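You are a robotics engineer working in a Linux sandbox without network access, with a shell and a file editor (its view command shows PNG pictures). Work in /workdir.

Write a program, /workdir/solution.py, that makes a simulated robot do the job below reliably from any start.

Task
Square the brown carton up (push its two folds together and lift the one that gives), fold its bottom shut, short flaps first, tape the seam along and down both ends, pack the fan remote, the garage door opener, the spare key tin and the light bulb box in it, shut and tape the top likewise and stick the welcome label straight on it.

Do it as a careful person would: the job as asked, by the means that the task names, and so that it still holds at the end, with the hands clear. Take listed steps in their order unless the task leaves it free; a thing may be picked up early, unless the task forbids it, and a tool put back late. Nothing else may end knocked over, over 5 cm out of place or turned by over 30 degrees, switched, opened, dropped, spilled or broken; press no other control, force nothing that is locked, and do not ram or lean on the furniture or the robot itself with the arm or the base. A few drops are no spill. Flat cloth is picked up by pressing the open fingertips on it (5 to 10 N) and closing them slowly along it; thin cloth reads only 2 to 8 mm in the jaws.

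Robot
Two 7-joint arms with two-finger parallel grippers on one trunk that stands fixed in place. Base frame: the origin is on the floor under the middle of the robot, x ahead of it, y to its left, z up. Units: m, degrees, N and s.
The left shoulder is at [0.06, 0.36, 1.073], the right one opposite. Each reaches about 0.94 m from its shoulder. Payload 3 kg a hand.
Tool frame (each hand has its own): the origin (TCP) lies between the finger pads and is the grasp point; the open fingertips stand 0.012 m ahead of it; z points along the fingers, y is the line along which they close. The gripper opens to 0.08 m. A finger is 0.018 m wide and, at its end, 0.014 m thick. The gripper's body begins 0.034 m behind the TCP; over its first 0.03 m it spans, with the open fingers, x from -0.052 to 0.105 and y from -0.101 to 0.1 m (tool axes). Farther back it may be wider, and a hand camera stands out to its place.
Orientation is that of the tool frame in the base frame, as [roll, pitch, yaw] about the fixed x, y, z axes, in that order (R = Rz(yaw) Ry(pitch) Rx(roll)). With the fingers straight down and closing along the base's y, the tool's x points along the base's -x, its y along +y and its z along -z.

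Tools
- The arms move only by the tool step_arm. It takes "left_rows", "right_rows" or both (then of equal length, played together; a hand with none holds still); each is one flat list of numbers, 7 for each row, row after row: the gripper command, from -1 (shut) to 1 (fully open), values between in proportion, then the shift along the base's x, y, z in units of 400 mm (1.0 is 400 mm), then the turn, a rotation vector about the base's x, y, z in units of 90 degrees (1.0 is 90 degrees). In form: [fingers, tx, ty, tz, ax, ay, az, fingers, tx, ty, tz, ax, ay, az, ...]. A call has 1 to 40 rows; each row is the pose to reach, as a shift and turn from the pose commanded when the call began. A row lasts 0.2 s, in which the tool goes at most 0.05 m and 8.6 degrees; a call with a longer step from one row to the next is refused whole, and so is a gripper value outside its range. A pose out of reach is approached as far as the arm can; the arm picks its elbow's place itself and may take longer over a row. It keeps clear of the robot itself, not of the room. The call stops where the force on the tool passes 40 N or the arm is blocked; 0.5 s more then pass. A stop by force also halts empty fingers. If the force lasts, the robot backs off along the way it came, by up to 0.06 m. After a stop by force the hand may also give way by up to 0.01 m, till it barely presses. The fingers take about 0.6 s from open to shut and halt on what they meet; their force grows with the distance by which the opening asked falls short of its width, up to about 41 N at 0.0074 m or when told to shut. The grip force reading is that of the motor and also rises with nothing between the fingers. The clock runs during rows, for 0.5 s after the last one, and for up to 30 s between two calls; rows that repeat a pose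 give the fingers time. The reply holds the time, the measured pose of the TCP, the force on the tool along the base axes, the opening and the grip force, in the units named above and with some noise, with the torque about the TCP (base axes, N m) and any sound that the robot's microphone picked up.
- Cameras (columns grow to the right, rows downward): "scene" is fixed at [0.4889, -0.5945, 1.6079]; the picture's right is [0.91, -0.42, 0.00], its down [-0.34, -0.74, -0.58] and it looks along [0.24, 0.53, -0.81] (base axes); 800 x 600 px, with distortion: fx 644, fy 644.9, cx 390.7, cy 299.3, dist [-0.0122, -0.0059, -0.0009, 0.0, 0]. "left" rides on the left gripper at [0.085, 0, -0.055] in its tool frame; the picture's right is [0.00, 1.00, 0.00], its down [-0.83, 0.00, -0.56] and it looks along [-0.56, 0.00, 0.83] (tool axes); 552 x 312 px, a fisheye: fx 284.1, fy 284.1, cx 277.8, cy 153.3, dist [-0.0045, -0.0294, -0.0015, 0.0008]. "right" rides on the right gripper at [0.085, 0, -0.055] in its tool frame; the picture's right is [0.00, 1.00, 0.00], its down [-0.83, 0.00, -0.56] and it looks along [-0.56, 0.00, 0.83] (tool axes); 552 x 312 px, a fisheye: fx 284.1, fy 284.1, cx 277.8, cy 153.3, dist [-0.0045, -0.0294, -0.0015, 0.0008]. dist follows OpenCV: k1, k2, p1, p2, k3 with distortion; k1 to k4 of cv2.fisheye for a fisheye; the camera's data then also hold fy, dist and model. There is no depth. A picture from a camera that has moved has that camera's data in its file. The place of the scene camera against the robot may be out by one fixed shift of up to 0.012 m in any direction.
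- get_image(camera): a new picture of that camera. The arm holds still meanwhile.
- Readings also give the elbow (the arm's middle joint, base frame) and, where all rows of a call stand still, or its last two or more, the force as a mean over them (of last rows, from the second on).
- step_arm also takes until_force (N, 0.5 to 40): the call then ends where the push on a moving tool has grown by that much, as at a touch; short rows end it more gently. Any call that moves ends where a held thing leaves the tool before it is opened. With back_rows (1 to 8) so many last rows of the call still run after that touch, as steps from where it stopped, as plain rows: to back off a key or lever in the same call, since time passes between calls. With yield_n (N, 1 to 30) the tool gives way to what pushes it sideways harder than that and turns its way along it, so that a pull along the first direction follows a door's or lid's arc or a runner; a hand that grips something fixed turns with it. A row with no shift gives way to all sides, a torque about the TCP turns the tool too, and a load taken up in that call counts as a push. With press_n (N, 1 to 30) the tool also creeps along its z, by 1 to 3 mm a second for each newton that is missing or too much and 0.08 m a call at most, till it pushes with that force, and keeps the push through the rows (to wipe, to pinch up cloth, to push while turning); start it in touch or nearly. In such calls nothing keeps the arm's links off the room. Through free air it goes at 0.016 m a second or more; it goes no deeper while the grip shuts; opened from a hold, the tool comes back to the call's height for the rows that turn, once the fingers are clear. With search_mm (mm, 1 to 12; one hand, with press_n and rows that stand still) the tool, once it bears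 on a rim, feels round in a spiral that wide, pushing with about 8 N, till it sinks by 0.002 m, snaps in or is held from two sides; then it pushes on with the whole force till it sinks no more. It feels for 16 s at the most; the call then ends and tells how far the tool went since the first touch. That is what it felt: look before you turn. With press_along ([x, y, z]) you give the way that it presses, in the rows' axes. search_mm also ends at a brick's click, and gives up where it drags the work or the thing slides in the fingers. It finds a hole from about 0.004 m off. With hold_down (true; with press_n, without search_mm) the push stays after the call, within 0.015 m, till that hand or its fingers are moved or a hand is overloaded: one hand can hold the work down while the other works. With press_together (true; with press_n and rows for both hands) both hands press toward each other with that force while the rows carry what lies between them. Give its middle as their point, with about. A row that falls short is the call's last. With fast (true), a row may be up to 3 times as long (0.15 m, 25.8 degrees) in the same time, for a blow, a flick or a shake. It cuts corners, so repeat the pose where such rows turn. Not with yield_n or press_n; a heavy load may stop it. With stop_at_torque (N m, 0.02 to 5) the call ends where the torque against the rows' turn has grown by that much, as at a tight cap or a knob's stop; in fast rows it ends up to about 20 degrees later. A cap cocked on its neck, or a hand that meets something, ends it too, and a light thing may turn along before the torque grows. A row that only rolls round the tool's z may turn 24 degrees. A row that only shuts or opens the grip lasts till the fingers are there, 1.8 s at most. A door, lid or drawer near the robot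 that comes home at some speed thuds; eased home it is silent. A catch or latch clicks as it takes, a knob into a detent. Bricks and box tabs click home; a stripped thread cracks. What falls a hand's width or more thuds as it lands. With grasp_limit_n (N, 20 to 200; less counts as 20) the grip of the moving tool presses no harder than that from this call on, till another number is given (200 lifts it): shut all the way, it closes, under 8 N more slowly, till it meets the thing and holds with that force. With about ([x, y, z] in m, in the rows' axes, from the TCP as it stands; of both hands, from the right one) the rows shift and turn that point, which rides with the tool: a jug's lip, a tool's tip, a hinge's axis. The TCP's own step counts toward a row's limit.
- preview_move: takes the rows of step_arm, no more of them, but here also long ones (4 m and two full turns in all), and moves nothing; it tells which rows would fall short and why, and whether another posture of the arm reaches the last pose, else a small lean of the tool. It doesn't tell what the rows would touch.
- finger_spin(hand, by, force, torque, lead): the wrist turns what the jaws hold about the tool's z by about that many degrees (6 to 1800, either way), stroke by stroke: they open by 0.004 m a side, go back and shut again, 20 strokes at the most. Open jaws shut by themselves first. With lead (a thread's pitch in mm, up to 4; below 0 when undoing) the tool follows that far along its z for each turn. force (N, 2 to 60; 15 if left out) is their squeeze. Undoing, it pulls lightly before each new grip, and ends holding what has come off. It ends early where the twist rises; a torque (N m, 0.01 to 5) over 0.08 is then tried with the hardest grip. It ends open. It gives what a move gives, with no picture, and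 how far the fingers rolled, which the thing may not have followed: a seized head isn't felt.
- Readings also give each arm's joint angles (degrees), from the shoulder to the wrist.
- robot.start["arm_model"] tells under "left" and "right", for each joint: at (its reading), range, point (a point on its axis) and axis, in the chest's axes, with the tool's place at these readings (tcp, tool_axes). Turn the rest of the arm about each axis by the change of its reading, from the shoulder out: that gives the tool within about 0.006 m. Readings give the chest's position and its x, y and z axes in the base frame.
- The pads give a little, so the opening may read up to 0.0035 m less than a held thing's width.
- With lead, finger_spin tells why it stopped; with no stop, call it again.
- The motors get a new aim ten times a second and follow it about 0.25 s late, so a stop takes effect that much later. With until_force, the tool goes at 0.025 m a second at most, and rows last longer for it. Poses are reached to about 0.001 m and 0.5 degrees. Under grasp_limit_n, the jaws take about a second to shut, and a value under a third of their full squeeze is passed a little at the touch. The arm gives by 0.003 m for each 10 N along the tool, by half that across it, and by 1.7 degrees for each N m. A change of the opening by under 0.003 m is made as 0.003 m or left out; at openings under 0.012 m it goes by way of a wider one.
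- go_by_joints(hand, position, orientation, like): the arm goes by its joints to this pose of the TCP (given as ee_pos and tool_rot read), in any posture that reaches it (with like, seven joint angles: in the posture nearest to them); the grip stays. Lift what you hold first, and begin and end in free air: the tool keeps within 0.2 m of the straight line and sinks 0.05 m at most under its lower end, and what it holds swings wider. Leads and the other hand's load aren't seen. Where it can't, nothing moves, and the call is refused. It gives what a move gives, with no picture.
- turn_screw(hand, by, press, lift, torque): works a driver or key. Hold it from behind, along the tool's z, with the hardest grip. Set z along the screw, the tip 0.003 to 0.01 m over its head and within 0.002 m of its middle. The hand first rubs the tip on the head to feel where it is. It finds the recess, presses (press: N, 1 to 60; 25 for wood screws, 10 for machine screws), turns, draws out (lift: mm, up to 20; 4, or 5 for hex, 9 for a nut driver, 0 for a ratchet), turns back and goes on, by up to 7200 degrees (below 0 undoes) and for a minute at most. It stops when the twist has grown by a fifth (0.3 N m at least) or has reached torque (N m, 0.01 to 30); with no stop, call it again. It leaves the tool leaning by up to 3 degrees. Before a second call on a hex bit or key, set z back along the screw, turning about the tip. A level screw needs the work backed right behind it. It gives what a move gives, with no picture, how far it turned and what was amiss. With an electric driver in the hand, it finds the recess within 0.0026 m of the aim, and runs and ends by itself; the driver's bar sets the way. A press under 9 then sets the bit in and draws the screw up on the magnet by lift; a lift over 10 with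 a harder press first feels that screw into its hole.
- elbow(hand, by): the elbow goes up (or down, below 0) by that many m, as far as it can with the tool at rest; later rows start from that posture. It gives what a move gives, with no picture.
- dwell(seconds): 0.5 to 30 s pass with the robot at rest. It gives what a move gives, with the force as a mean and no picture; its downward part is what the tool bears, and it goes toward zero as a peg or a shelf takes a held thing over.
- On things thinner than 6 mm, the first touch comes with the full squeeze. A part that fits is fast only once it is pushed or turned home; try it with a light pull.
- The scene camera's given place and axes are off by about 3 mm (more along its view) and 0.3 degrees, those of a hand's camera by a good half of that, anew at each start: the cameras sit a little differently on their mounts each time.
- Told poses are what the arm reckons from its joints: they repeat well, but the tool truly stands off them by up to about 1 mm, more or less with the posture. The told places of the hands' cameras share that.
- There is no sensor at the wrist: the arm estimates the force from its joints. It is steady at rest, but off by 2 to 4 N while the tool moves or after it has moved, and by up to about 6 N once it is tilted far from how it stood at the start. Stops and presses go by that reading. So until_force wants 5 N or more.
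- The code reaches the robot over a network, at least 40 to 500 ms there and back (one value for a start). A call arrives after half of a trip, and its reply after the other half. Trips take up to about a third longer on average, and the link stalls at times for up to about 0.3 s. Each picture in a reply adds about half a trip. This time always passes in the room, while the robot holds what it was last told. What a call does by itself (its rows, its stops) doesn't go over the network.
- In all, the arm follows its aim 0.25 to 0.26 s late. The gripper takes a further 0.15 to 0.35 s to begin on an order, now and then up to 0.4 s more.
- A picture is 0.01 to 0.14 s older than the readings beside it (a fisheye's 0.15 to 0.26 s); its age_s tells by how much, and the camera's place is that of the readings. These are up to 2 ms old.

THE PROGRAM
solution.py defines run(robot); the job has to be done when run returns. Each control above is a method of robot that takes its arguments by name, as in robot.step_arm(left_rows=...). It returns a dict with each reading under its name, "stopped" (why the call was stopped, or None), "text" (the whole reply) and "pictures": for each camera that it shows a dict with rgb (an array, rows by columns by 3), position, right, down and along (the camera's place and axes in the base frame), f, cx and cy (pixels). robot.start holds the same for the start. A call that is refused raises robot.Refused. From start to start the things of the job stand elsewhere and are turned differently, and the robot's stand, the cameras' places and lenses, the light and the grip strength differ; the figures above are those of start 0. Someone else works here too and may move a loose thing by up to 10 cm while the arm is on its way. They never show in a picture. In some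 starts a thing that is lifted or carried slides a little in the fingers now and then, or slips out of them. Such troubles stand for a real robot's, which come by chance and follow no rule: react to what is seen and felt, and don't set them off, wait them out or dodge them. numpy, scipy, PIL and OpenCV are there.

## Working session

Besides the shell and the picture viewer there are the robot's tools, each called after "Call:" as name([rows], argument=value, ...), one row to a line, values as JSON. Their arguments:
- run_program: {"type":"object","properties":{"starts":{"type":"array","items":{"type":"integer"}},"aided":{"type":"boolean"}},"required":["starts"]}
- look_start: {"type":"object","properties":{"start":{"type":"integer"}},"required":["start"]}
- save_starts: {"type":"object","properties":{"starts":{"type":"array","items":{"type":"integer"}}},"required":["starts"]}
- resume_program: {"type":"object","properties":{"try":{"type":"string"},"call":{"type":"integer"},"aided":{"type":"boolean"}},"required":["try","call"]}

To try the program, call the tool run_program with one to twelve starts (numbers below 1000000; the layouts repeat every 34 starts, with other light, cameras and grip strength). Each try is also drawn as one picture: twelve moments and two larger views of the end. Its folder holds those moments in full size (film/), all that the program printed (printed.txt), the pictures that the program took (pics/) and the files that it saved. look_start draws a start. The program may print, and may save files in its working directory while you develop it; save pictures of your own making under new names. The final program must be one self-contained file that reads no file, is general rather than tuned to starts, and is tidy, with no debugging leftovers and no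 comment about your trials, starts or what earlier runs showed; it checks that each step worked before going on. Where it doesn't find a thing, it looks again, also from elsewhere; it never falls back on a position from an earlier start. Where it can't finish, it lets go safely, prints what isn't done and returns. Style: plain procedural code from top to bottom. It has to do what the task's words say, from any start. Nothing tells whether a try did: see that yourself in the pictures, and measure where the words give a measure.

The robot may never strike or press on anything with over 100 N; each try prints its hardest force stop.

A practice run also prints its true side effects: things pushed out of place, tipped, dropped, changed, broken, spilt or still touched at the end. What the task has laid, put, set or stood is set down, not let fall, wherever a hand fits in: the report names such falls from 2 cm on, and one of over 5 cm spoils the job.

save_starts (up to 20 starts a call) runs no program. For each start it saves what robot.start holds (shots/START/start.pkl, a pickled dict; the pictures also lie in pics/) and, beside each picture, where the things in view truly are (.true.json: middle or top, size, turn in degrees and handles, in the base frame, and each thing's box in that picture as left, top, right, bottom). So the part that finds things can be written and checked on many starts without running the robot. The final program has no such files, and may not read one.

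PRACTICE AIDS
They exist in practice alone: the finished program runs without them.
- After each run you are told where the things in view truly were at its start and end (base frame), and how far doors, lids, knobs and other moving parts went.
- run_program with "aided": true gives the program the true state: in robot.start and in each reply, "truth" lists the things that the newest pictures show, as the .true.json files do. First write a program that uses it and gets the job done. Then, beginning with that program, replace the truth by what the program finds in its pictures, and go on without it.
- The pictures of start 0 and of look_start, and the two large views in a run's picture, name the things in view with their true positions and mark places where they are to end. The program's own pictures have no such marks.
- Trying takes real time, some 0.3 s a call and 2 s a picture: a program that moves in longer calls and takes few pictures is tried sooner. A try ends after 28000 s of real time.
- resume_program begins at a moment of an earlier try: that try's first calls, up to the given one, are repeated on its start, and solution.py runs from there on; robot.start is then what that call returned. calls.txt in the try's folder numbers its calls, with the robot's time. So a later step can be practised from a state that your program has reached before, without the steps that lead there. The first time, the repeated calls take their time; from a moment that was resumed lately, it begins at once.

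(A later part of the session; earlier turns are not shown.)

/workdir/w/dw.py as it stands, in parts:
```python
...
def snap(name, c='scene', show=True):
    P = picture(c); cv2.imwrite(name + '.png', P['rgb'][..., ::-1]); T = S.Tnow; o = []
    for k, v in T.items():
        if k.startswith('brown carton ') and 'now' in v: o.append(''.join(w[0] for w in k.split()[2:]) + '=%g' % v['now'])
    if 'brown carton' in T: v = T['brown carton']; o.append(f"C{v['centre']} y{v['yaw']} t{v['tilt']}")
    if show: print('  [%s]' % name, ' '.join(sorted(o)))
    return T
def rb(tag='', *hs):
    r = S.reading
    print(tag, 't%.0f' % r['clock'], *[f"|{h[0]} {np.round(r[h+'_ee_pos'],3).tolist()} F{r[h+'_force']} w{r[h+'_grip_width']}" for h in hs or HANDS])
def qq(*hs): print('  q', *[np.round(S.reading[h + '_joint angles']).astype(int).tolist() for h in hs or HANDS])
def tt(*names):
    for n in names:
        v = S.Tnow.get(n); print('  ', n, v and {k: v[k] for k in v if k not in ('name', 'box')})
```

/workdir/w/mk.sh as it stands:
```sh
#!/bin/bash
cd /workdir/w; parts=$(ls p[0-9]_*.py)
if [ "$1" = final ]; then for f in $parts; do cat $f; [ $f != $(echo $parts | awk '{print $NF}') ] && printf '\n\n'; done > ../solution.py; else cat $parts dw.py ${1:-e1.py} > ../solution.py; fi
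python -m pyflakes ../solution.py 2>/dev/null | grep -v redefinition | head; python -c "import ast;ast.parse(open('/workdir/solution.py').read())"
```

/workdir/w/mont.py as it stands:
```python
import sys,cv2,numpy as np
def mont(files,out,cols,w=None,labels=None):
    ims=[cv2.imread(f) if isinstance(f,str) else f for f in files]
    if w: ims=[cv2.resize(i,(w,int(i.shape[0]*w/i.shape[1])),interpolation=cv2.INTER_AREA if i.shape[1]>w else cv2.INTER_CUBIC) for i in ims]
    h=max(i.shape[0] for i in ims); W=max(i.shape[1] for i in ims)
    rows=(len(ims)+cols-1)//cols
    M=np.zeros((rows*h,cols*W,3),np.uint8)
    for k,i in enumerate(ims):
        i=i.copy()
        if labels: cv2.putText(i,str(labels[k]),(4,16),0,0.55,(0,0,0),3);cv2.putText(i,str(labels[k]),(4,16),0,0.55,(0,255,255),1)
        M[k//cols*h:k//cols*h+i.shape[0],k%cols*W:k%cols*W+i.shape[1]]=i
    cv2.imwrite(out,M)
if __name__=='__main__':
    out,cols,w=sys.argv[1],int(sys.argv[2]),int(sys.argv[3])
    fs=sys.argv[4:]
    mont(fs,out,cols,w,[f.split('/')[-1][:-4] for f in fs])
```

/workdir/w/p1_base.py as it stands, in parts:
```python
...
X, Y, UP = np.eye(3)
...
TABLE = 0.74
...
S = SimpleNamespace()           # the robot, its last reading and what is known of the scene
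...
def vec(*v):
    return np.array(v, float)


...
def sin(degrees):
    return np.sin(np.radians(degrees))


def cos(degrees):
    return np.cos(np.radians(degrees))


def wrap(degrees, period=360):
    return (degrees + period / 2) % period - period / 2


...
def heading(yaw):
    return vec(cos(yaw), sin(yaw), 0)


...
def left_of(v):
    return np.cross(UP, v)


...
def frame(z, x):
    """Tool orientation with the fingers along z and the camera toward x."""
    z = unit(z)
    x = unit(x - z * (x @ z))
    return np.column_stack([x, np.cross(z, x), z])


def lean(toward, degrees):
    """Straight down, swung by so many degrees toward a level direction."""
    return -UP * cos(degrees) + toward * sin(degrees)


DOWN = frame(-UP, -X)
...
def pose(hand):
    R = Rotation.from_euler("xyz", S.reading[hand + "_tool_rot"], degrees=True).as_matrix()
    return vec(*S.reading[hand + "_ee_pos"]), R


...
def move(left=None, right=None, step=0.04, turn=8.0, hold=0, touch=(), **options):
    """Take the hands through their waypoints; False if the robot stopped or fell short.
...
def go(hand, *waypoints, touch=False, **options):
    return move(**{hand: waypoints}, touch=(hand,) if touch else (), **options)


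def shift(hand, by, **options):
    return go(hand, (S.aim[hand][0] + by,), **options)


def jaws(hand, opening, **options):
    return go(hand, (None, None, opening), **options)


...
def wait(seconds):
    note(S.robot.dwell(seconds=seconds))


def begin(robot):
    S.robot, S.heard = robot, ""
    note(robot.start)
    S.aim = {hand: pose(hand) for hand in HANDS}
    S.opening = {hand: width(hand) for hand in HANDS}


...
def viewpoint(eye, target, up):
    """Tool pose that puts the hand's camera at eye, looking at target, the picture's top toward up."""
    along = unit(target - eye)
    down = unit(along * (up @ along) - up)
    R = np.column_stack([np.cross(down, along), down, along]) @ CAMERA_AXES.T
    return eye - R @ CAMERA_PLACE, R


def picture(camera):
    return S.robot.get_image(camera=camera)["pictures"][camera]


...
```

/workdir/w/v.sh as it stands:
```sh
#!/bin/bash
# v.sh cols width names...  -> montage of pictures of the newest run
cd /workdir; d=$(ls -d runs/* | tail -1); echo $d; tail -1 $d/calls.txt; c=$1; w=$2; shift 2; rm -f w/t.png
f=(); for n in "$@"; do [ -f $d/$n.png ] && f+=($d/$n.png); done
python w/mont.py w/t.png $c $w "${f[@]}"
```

View /workdir/w/t.png

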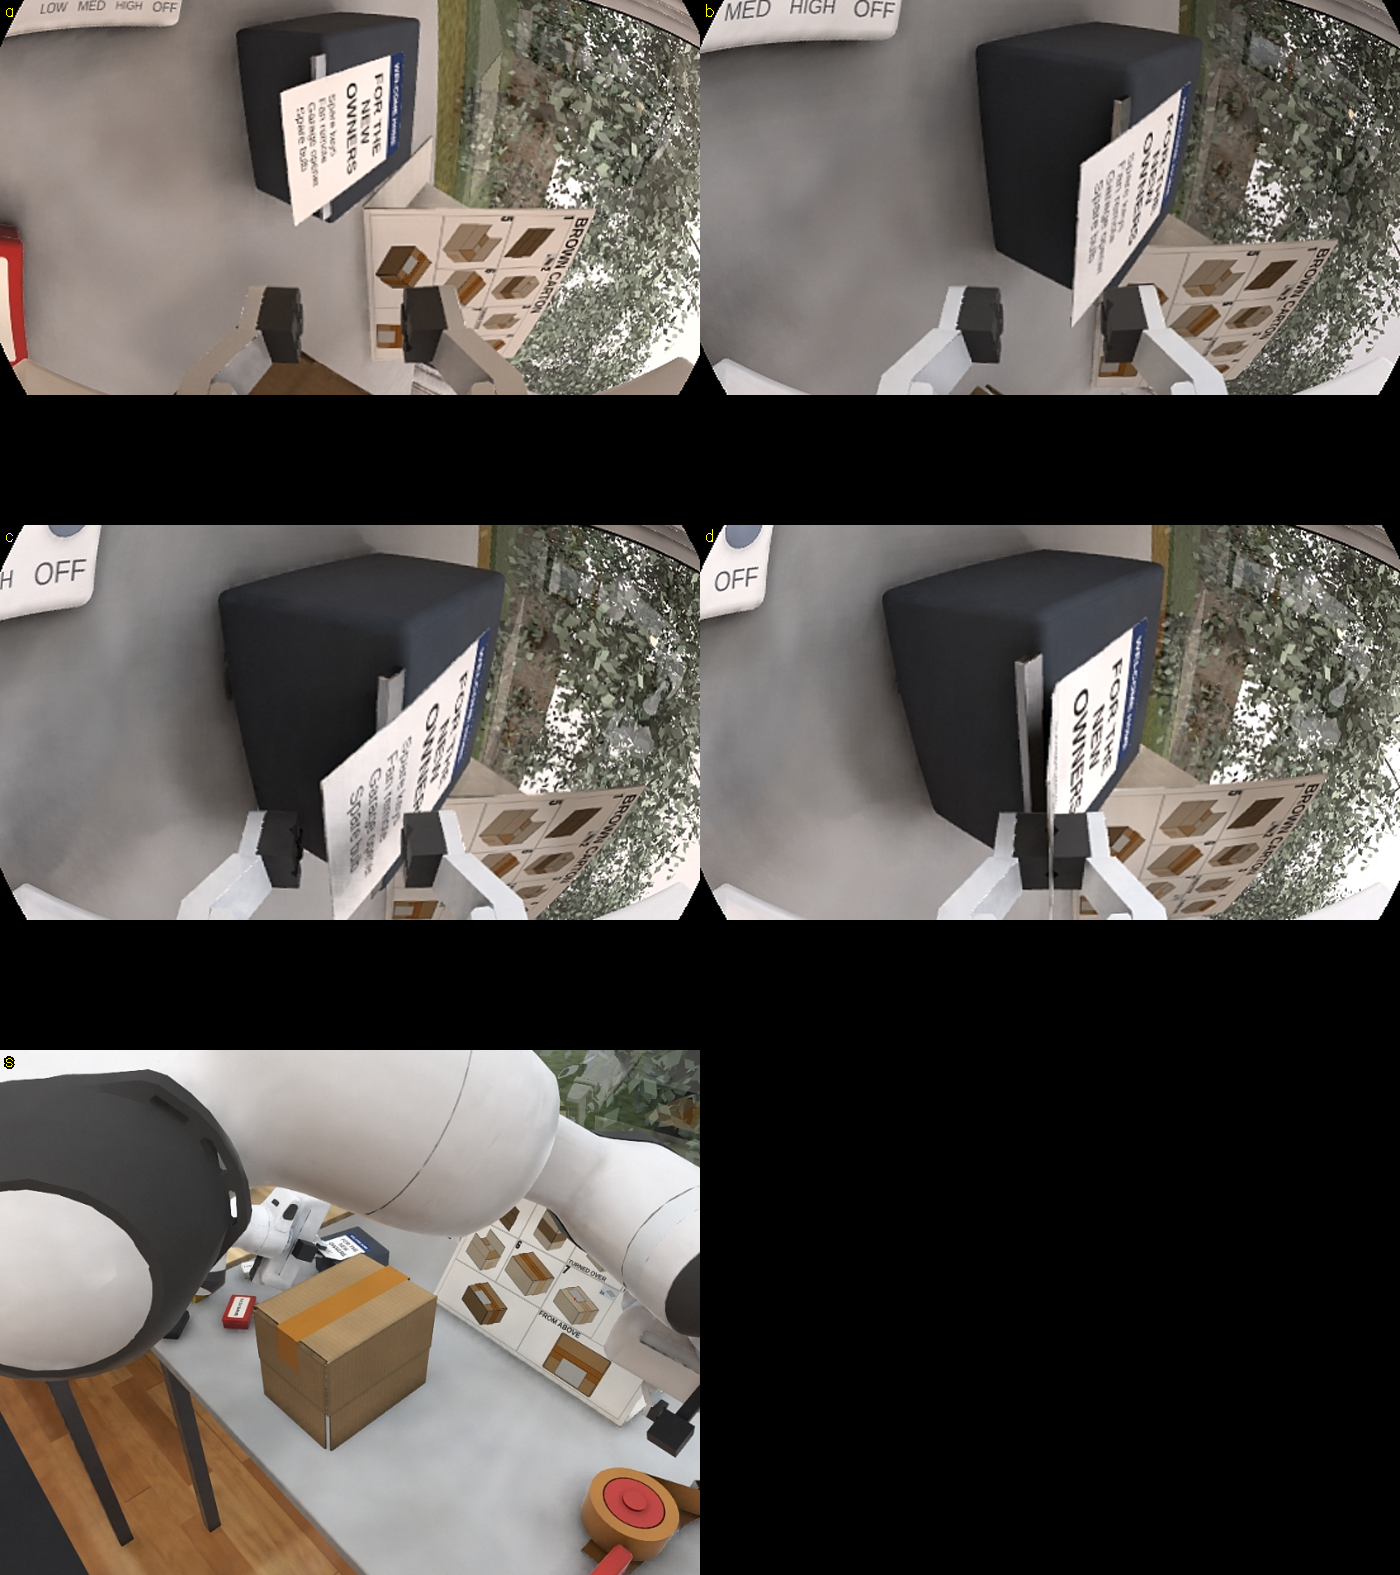

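```bash
cd /workdir/w; cat > e1.py <<'E'
def run(robot):
    begin(robot); wait(0.5); rb(); print(S.reading['left_moment'],S.reading['left_tool_rot'],S.reading['left_finger_force'],S.reading['left_elbow']); qq()
    L=vec(.821,.051,.815); d=heading(-10); m=left_of(d); E=L-d*0.057
    go('right',(vec(.65,-.5,1.15),))
    p,R=viewpoint(vec(.80,-.17,1.02),E-d*.02,UP); print(p)
    go('right',(vec(.72,-.3,1.15),R),(p,R)); snap('r','right',0); qq()
    shift('left',UP*.012,step=.004,hold=2); rb('up','left'); print(S.reading['left_moment']); snap('a','left',0); tt('welcome label')
    shift('left',UP*.015,step=.004,hold=2); rb('up','left'); snap('b','left',0); tt('welcome label');snap('r2','right',0)
    shift('left',UP*.02-d*.01,step=.004,hold=2); rb('up','left'); snap('c','left',0); tt('welcome label')
    shift('left',UP*.03-d*.03,step=.006,hold=2); rb('up','left'); snap('d','left',0); tt('welcome label','label feeder');snap('r3','right',0)
E
./mk.sh
```

```text
(no output)
```

Call:
resume_program(try="044_start19", call=213, aided=true)

```text
start 19: the program ran to its end; ended at 347 s after 14 calls; force stops 2, the hardest at 40 N; side effects: ho label is still touched; ho carton front bottom is still touched; picture: runs/045_start19/film.png
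truly, at the start (base frame, m): brown carton middle [0.634, -0.133, 0.742], turned -83.0 degrees; fan remote middle [0.723, 0.176, 0.75], turned -26.0 degrees; brown carton inside top [0.59, -0.139, 0.823], turned -83.0 degrees; garage door opener middle [0.478, 0.138, 0.75], turned 42.0 degrees; spare key tin middle [0.593, 0.082, 0.752], turned 43.0 degrees; light bulb box middle [0.679, 0.067, 0.759], turned -82.0 degrees; welcome label middle [0.821, 0.051, 0.815], turned -100.0 degrees; globe bulb middle [0.53, 0.438, 0.772], turned -90.0 degrees; brown carton back bottom flap middle [0.564, -0.304, 0.751], turned to 0.0 degrees (shut 90.0, open 0.0); brown carton back wall middle [0.654, -0.292, 0.751], turned to 178.0 degrees (shut 90.0, open 0.0); brown carton right bottom flap middle [0.571, -0.333, 0.745], turned to -0.0 degrees (shut 90.0, open 0.0); brown carton right wall middle [0.658, -0.322, 0.745], turned to 2.0 degrees (shut 90.0, open 0.0); finial nut middle [0.53, 0.482, 0.774], turned -90.0 degrees; brown carton back top flap middle [0.745, -0.28, 0.751], turned to 0.0 degrees (shut 90.0, open 0.0); center post middle [0.53, 0.525, 0.791], turned -90.0 degrees; brown carton right top flap middle [0.745, -0.311, 0.745], turned to -0.0 degrees (shut 90.0, open 0.0)
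truly, at the end (base frame, m): brown carton middle [0.625, -0.27, 0.874], turned 1.0 degrees; fan remote middle [0.723, 0.176, 0.75], turned -26.0 degrees; brown carton inside top [0.625, -0.188, 0.918], turned 1.0 degrees; garage door opener middle [0.478, 0.138, 0.75], turned 42.0 degrees; spare key tin middle [0.593, 0.082, 0.752], turned 43.0 degrees; light bulb box middle [0.561, 0.221, 0.759], turned -80.0 degrees; welcome label middle [0.769, 0.061, 0.857], turned -100.0 degrees; brown carton right wall middle [0.736, -0.186, 0.871], turned to 90.0 degrees (shut 90.0, open 0.0); brown carton right bottom flap middle [0.696, -0.187, 0.918], turned to 90.6 degrees (shut 90.0, open 0.0); label feeder middle [0.847, 0.047, 0.777], turned -100.0 degrees; brown carton back bottom flap middle [0.624, -0.147, 0.924], turned to 90.3 degrees (shut 90.0, open 0.0); brown carton right top flap middle [0.734, -0.186, 0.784], turned to -0.0 degrees (shut 90.0, open 0.0); brown carton back wall middle [0.622, -0.106, 0.874], turned to 90.0 degrees (shut 90.0, open 0.0); brown carton front bottom flap middle [0.626, -0.229, 0.924], turned to 90.1 degrees (shut 90.0, open 0.0); brown carton back top flap middle [0.62, -0.111, 0.783], turned to 6.6 degrees (shut 90.0, open 0.0); brown carton front top flap middle [0.623, -0.274, 0.783], turned to -5.5 degrees (shut 90.0, open 0.0)
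truly, parts that move: brown carton back bottom flap turns from 90 (shut) to 0 (open) degrees: 0 at the start, 0 to 90.3 on the way, 90.3 at the end; brown carton back wall turns from 90 (shut) to 0 (open) degrees: 178 at the start, 90 to 178 on the way, 90 at the end; brown carton right bottom flap turns from 90 (shut) to 0 (open) degrees: -0 at the start, -0 to 90.6 on the way, 90.6 at the end; brown carton right wall turns from 90 (shut) to 0 (open) degrees: 2 at the start, 2 to 90 on the way, 90 at the end; brown carton back top flap turns from 90 (shut) to 0 (open) degrees: 0 at the start, 0 to 6.6 on the way, 6.6 at the end; brown carton right top flap turns from 90 (shut) to 0 (open) degrees: -0 at the start, -0 to -0 on the way, -0 at the end; brown carton left bottom flap turns from 90 (shut) to 0 (open) degrees: 90.4 at the start, 90.4 to 90.4 on the way, 90.4 at the end; brown carton left wall turns from 90 (shut) to 0 (open) degrees: 90 at the start, 90 to 90 on the way, 90 at the end
 t330 |l [0.775, 0.059, 0.83] F[1.1, 0.4, 26.2] w0.001 |r [0.649, -0.657, 1.019] F[1.0, 0.6, 1.2] w0.0599
[0.59, -0.94, -0.13] [122.5, 0.2, 80.0] 40.3 [0.2799, 0.128, 1.1371]
  q [57, 68, -47, 96, -13, -26, -30] [-24, 22, -3, 96, 1, 62, -25]
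[ 0.7896 -0.1257  0.9295]
  q [57, 68, -47, 96, -13, -26, -30] [-5, 70, 14, 49, 65, 92, 64]
up t340 |l [0.776, 0.058, 0.832] F[8.6, -1.4, 8.2] w0.0004
[0.32, -0.4, -0.56]
   welcome label {'centre': [0.824, 0.051, 0.826], 'size': [0.076, 0.114, 0.0], 'yaw': -100.0, 'tilt': 0, 'foot_top_z': [0.815, 0.837]}
up t342 |l [0.772, 0.06, 0.843] F[-1.0, -1.6, -0.8] w0.0004
   welcome label {'centre': [0.82, 0.053, 0.831], 'size': [0.076, 0.114, 0.0], 'yaw': -100.0, 'tilt': 15, 'foot_top_z': [0.815, 0.847]}
up t344 |l [0.763, 0.061, 0.863] F[-1.9, -1.2, 0.9] w0.0004
   welcome label {'centre': [0.808, 0.054, 0.841], 'size': [0.076, 0.114, 0.0], 'yaw': -100.0, 'tilt': 28, 'foot_top_z': [0.815, 0.867]}
up t347 |l [0.733, 0.066, 0.892] F[-1.5, -1.7, -2.3] w0.0004
   welcome label {'centre': [0.769, 0.061, 0.857], 'size': [0.076, 0.114, 0.0], 'yaw': -100.0, 'tilt': 47, 'foot_top_z': [0.817, 0.896]}
   label feeder {'centre': [0.847, 0.047, 0.777], 'size': [0.12, 0.118, 0.075], 'yaw': -100.0, 'tilt': 0, 'foot_top_z': [0.74, 0.815]}
```

```bash
cd /workdir; w/v.sh 3 552 r r2 r3 a b d
```

```text
runs/045_start19
227 347.3 s get_image
```

View /workdir/w/t.png

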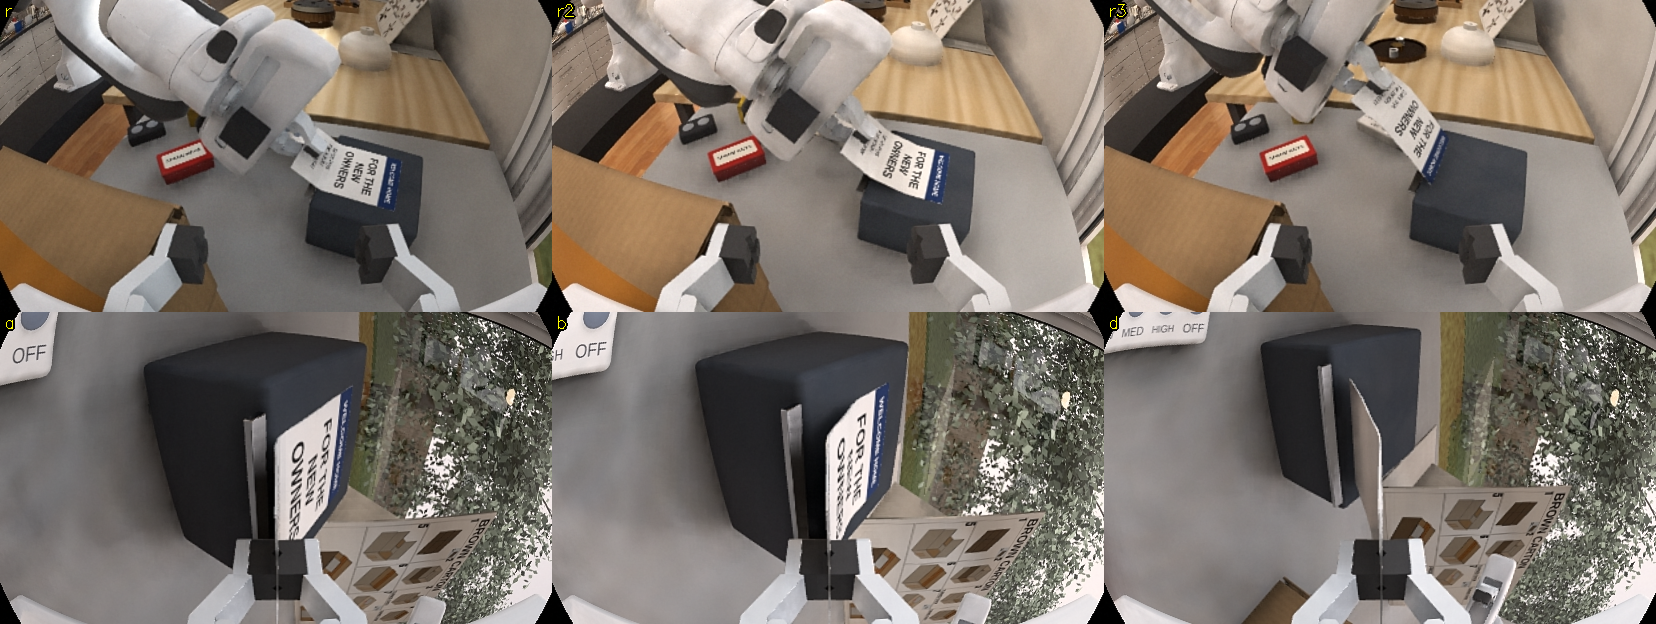

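```bash
cd /workdir/w; cat > e1.py <<'E'
def run(robot):
    begin(robot)
    go('right',(pose('right')[0]+UP*.06,))
    top=.924; d=heading(1); m=left_of(d); C=vec(.623,-.19,0)
    p,R=viewpoint(vec(.64,-.42,1.04),vec(.6,-.19,.93),UP); print(p)
    go('right',(vec(.7,-.4,1.1),R),(p,R))
    F=C+d*.04+UP*top
    def lay(a3,a2,t,up=0,back=0):
        return F+UP*up-d*back+sum(l*(UP*sin(a)-d*cos(a)) for l,a in((.038,a3),(.038,a2),(.03,t))),frame(lean(d,90-t),m)
    go('left',(vec(.68,.06,1.06),),lay(55,47,32,.04)); qq(); snap('r0','right',0); tt('welcome label'); snap('l0','left',0)
    go('left',lay(55,47,32,-.002),step=.008,hold=1); snap('r1','right',0); tt('welcome label')
    go('left',lay(30,35,40),lay(10,25,50),step=.006,hold=1); snap('r2','right',0); tt('welcome label')
    go('left',lay(0,5,60),step=.006,hold=1); rb('laid','left'); snap('r3','right',0); tt('welcome label'); snap('l3','left',0)
    jaws('left',.016,hold=3); snap('r4','right',0); tt('welcome label')
    R=pose('left')[1]
    shift('left',-R[:,2]*.03,step=.005,hold=1); snap('r5','right',0); tt('welcome label')
    shift('left',-R[:,2]*.04,step=.01,hold=1); snap('r6','right',0); tt('welcome label')
E
./mk.sh
```

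```text
(no output)
```

Call:
resume_program(try="045_start19", call=227, aided=true)

```text
start 19: the program ran to its end; ended at 368 s after 18 calls; force stops 0; side effects: none; picture: runs/046_start19/film.png
truly, at the start (base frame, m): brown carton middle [0.634, -0.133, 0.742], turned -83.0 degrees; fan remote middle [0.723, 0.176, 0.75], turned -26.0 degrees; brown carton inside top [0.59, -0.139, 0.823], turned -83.0 degrees; garage door opener middle [0.478, 0.138, 0.75], turned 42.0 degrees; spare key tin middle [0.593, 0.082, 0.752], turned 43.0 degrees; light bulb box middle [0.679, 0.067, 0.759], turned -82.0 degrees; welcome label middle [0.821, 0.051, 0.815], turned -100.0 degrees; globe bulb middle [0.53, 0.438, 0.772], turned -90.0 degrees; brown carton back bottom flap middle [0.564, -0.304, 0.751], turned to 0.0 degrees (shut 90.0, open 0.0); brown carton back wall middle [0.654, -0.292, 0.751], turned to 178.0 degrees (shut 90.0, open 0.0); brown carton right bottom flap middle [0.571, -0.333, 0.745], turned to -0.0 degrees (shut 90.0, open 0.0); brown carton right wall middle [0.658, -0.322, 0.745], turned to 2.0 degrees (shut 90.0, open 0.0); finial nut middle [0.53, 0.482, 0.774], turned -90.0 degrees; brown carton back top flap middle [0.745, -0.28, 0.751], turned to 0.0 degrees (shut 90.0, open 0.0); center post middle [0.53, 0.525, 0.791], turned -90.0 degrees; brown carton right top flap middle [0.745, -0.311, 0.745], turned to -0.0 degrees (shut 90.0, open 0.0)
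truly, at the end (base frame, m): brown carton middle [0.559, -0.273, 0.871], turned -4.0 degrees; fan remote middle [0.723, 0.176, 0.75], turned -26.0 degrees; brown carton inside top [0.564, -0.192, 0.916], turned -4.0 degrees; spare key tin middle [0.593, 0.082, 0.752], turned 43.0 degrees; welcome label middle [0.547, -0.192, 0.924], turned -94.0 degrees; brown carton front bottom flap middle [0.561, -0.233, 0.922], turned to 90.1 degrees (shut 90.0, open 0.0); brown carton back bottom flap middle [0.566, -0.151, 0.922], turned to 90.2 degrees (shut 90.0, open 0.0); brown carton left bottom flap middle [0.493, -0.187, 0.918], turned to 90.2 degrees (shut 90.0, open 0.0); brown carton right bottom flap middle [0.635, -0.196, 0.918], turned to 90.5 degrees (shut 90.0, open 0.0); brown carton left wall middle [0.452, -0.185, 0.871], turned to 89.9 degrees (shut 90.0, open 0.0); brown carton back wall middle [0.569, -0.11, 0.871], turned to 90.1 degrees (shut 90.0, open 0.0); brown carton right wall middle [0.676, -0.198, 0.871], turned to 89.9 degrees (shut 90.0, open 0.0); brown carton front top flap middle [0.559, -0.274, 0.78], turned to -1.0 degrees (shut 90.0, open 0.0); brown carton right top flap middle [0.676, -0.199, 0.784], turned to -0.0 degrees (shut 90.0, open 0.0); red tape gun middle [0.69, -0.641, 0.769], turned -2.0 degrees; carton leaflet middle [0.992, -0.344, 0.873], turned -94.0 degrees
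truly, parts that move: brown carton back bottom flap turns from 90 (shut) to 0 (open) degrees: 0 at the start, 0 to 90.3 on the way, 90.2 at the end; brown carton back wall turns from 90 (shut) to 0 (open) degrees: 178 at the start, 90 to 178 on the way, 90.1 at the end; brown carton right bottom flap turns from 90 (shut) to 0 (open) degrees: -0 at the start, -0 to 90.6 on the way, 90.5 at the end; brown carton right wall turns from 90 (shut) to 0 (open) degrees: 2 at the start, 2 to 90 on the way, 89.9 at the end; brown carton back top flap turns from 90 (shut) to 0 (open) degrees: 0 at the start, 0 to 0 on the way, 0 at the end; brown carton right top flap turns from 90 (shut) to 0 (open) degrees: -0 at the start, -0 to -0 on the way, -0 at the end; brown carton front bottom flap turns from 90 (shut) to 0 (open) degrees: 90.1 at the start, 90.1 to 90.1 on the way, 90.1 at the end; brown carton left bottom flap turns from 90 (shut) to 0 (open) degrees: 90.4 at the start, 90.2 to 90.4 on the way, 90.2 at the end
[ 0.6284 -0.3534  0.9646]
  q [103, 53, -66, 99, -9, 20, -18] [-31, 45, 12, 96, 66, 111, 40]
   welcome label {'centre': [0.628, -0.189, 1.005], 'size': [0.076, 0.114, 0.0], 'yaw': -89.0, 'tilt': 43, 'foot_top_z': [0.968, 1.043]}
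   welcome label {'centre': [0.627, -0.19, 0.962], 'size': [0.076, 0.114, 0.0], 'yaw': -89.0, 'tilt': 45, 'foot_top_z': [0.924, 1.0]}
   welcome label {'centre': [0.617, -0.189, 0.949], 'size': [0.076, 0.114, 0.0], 'yaw': -89.0, 'tilt': 25, 'foot_top_z': [0.924, 0.975]}
laid t362 |l [0.572, -0.191, 0.954] F[-0.8, -0.6, 1.3] w0.0004
   welcome label {'centre': [0.617, -0.189, 0.942], 'size': [0.076, 0.114, 0.0], 'yaw': -89.0, 'tilt': 3, 'foot_top_z': [0.924, 0.96]}
   welcome label {'centre': [0.613, -0.189, 0.94], 'size': [0.076, 0.114, 0.0], 'yaw': -89.0, 'tilt': 6, 'foot_top_z': [0.924, 0.956]}
   welcome label {'centre': [0.592, -0.191, 0.953], 'size': [0.076, 0.114, 0.0], 'yaw': -91.0, 'tilt': 44, 'foot_top_z': [0.924, 0.982]}
   welcome label {'centre': [0.547, -0.192, 0.924], 'size': [0.076, 0.114, 0.0], 'yaw': -94.0, 'tilt': 0, 'foot_top_z': [0.924, 0.924]}
```

```bash
cd /workdir; w/v.sh 3 552 r0 r1 r2 r3 r4 r5 r6 l0 l3
```

```text
runs/046_start19
245 367.6 s get_image
```

View /workdir/w/t.png

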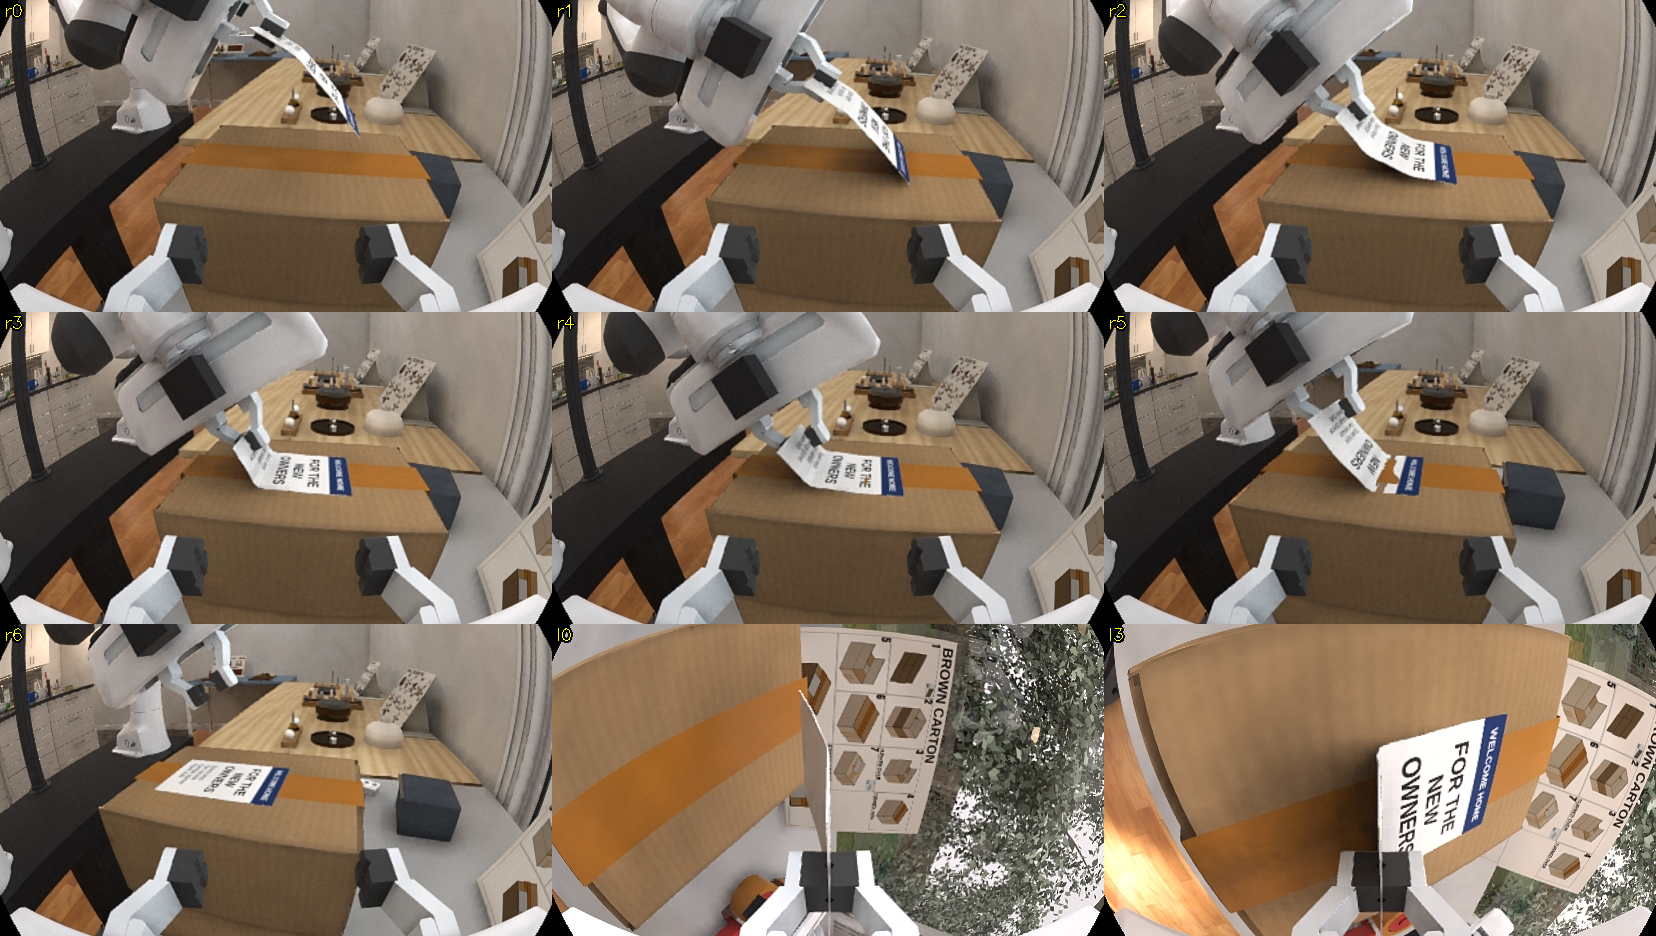

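```bash
cd /workdir/w
cat > e1.py <<'E'
def run(robot):
    begin(robot)
    move(left=[(*viewpoint(vec(.47,.08,1.25),vec(.58,.08,TABLE),X),.08)],right=[(*viewpoint(vec(.47,-.40,1.25),vec(.60,-.40,TABLE),X),.08)])
    picture('left'); picture('right'); picture('scene'); T=dict(S.T)
    g=T.get('red tape gun'); rw=None
    if g:
        u=heading(g['yaw']); p=vec(*g['centre'])-u*.04-left_of(u)*.0175
        go('right',(p+UP*.16,frame(-UP,-u))); picture('right')
    for n in('spare key tin','garage door opener','fan remote','light bulb box'):
        v=T[n]; u=heading(wrap(v['yaw']-135,180)+135)
        go('left',(vec(*v['centre'])+UP*.15,frame(-UP,u))); picture('left')
    v=T['welcome label']; d=heading(v['yaw']+90); E=vec(*v['centre'])-d*.057
    go('left',(vec(.6,.1,1.0),DOWN),(E-d*.02+UP*.11,frame(lean(d,30),left_of(d)))); picture('left')
    go('right',viewpoint(vec(.6,-.5,1.2),vec(.8,-.5,TABLE),X)); picture('right')
E
./mk.sh
```

```text
(no output)
```

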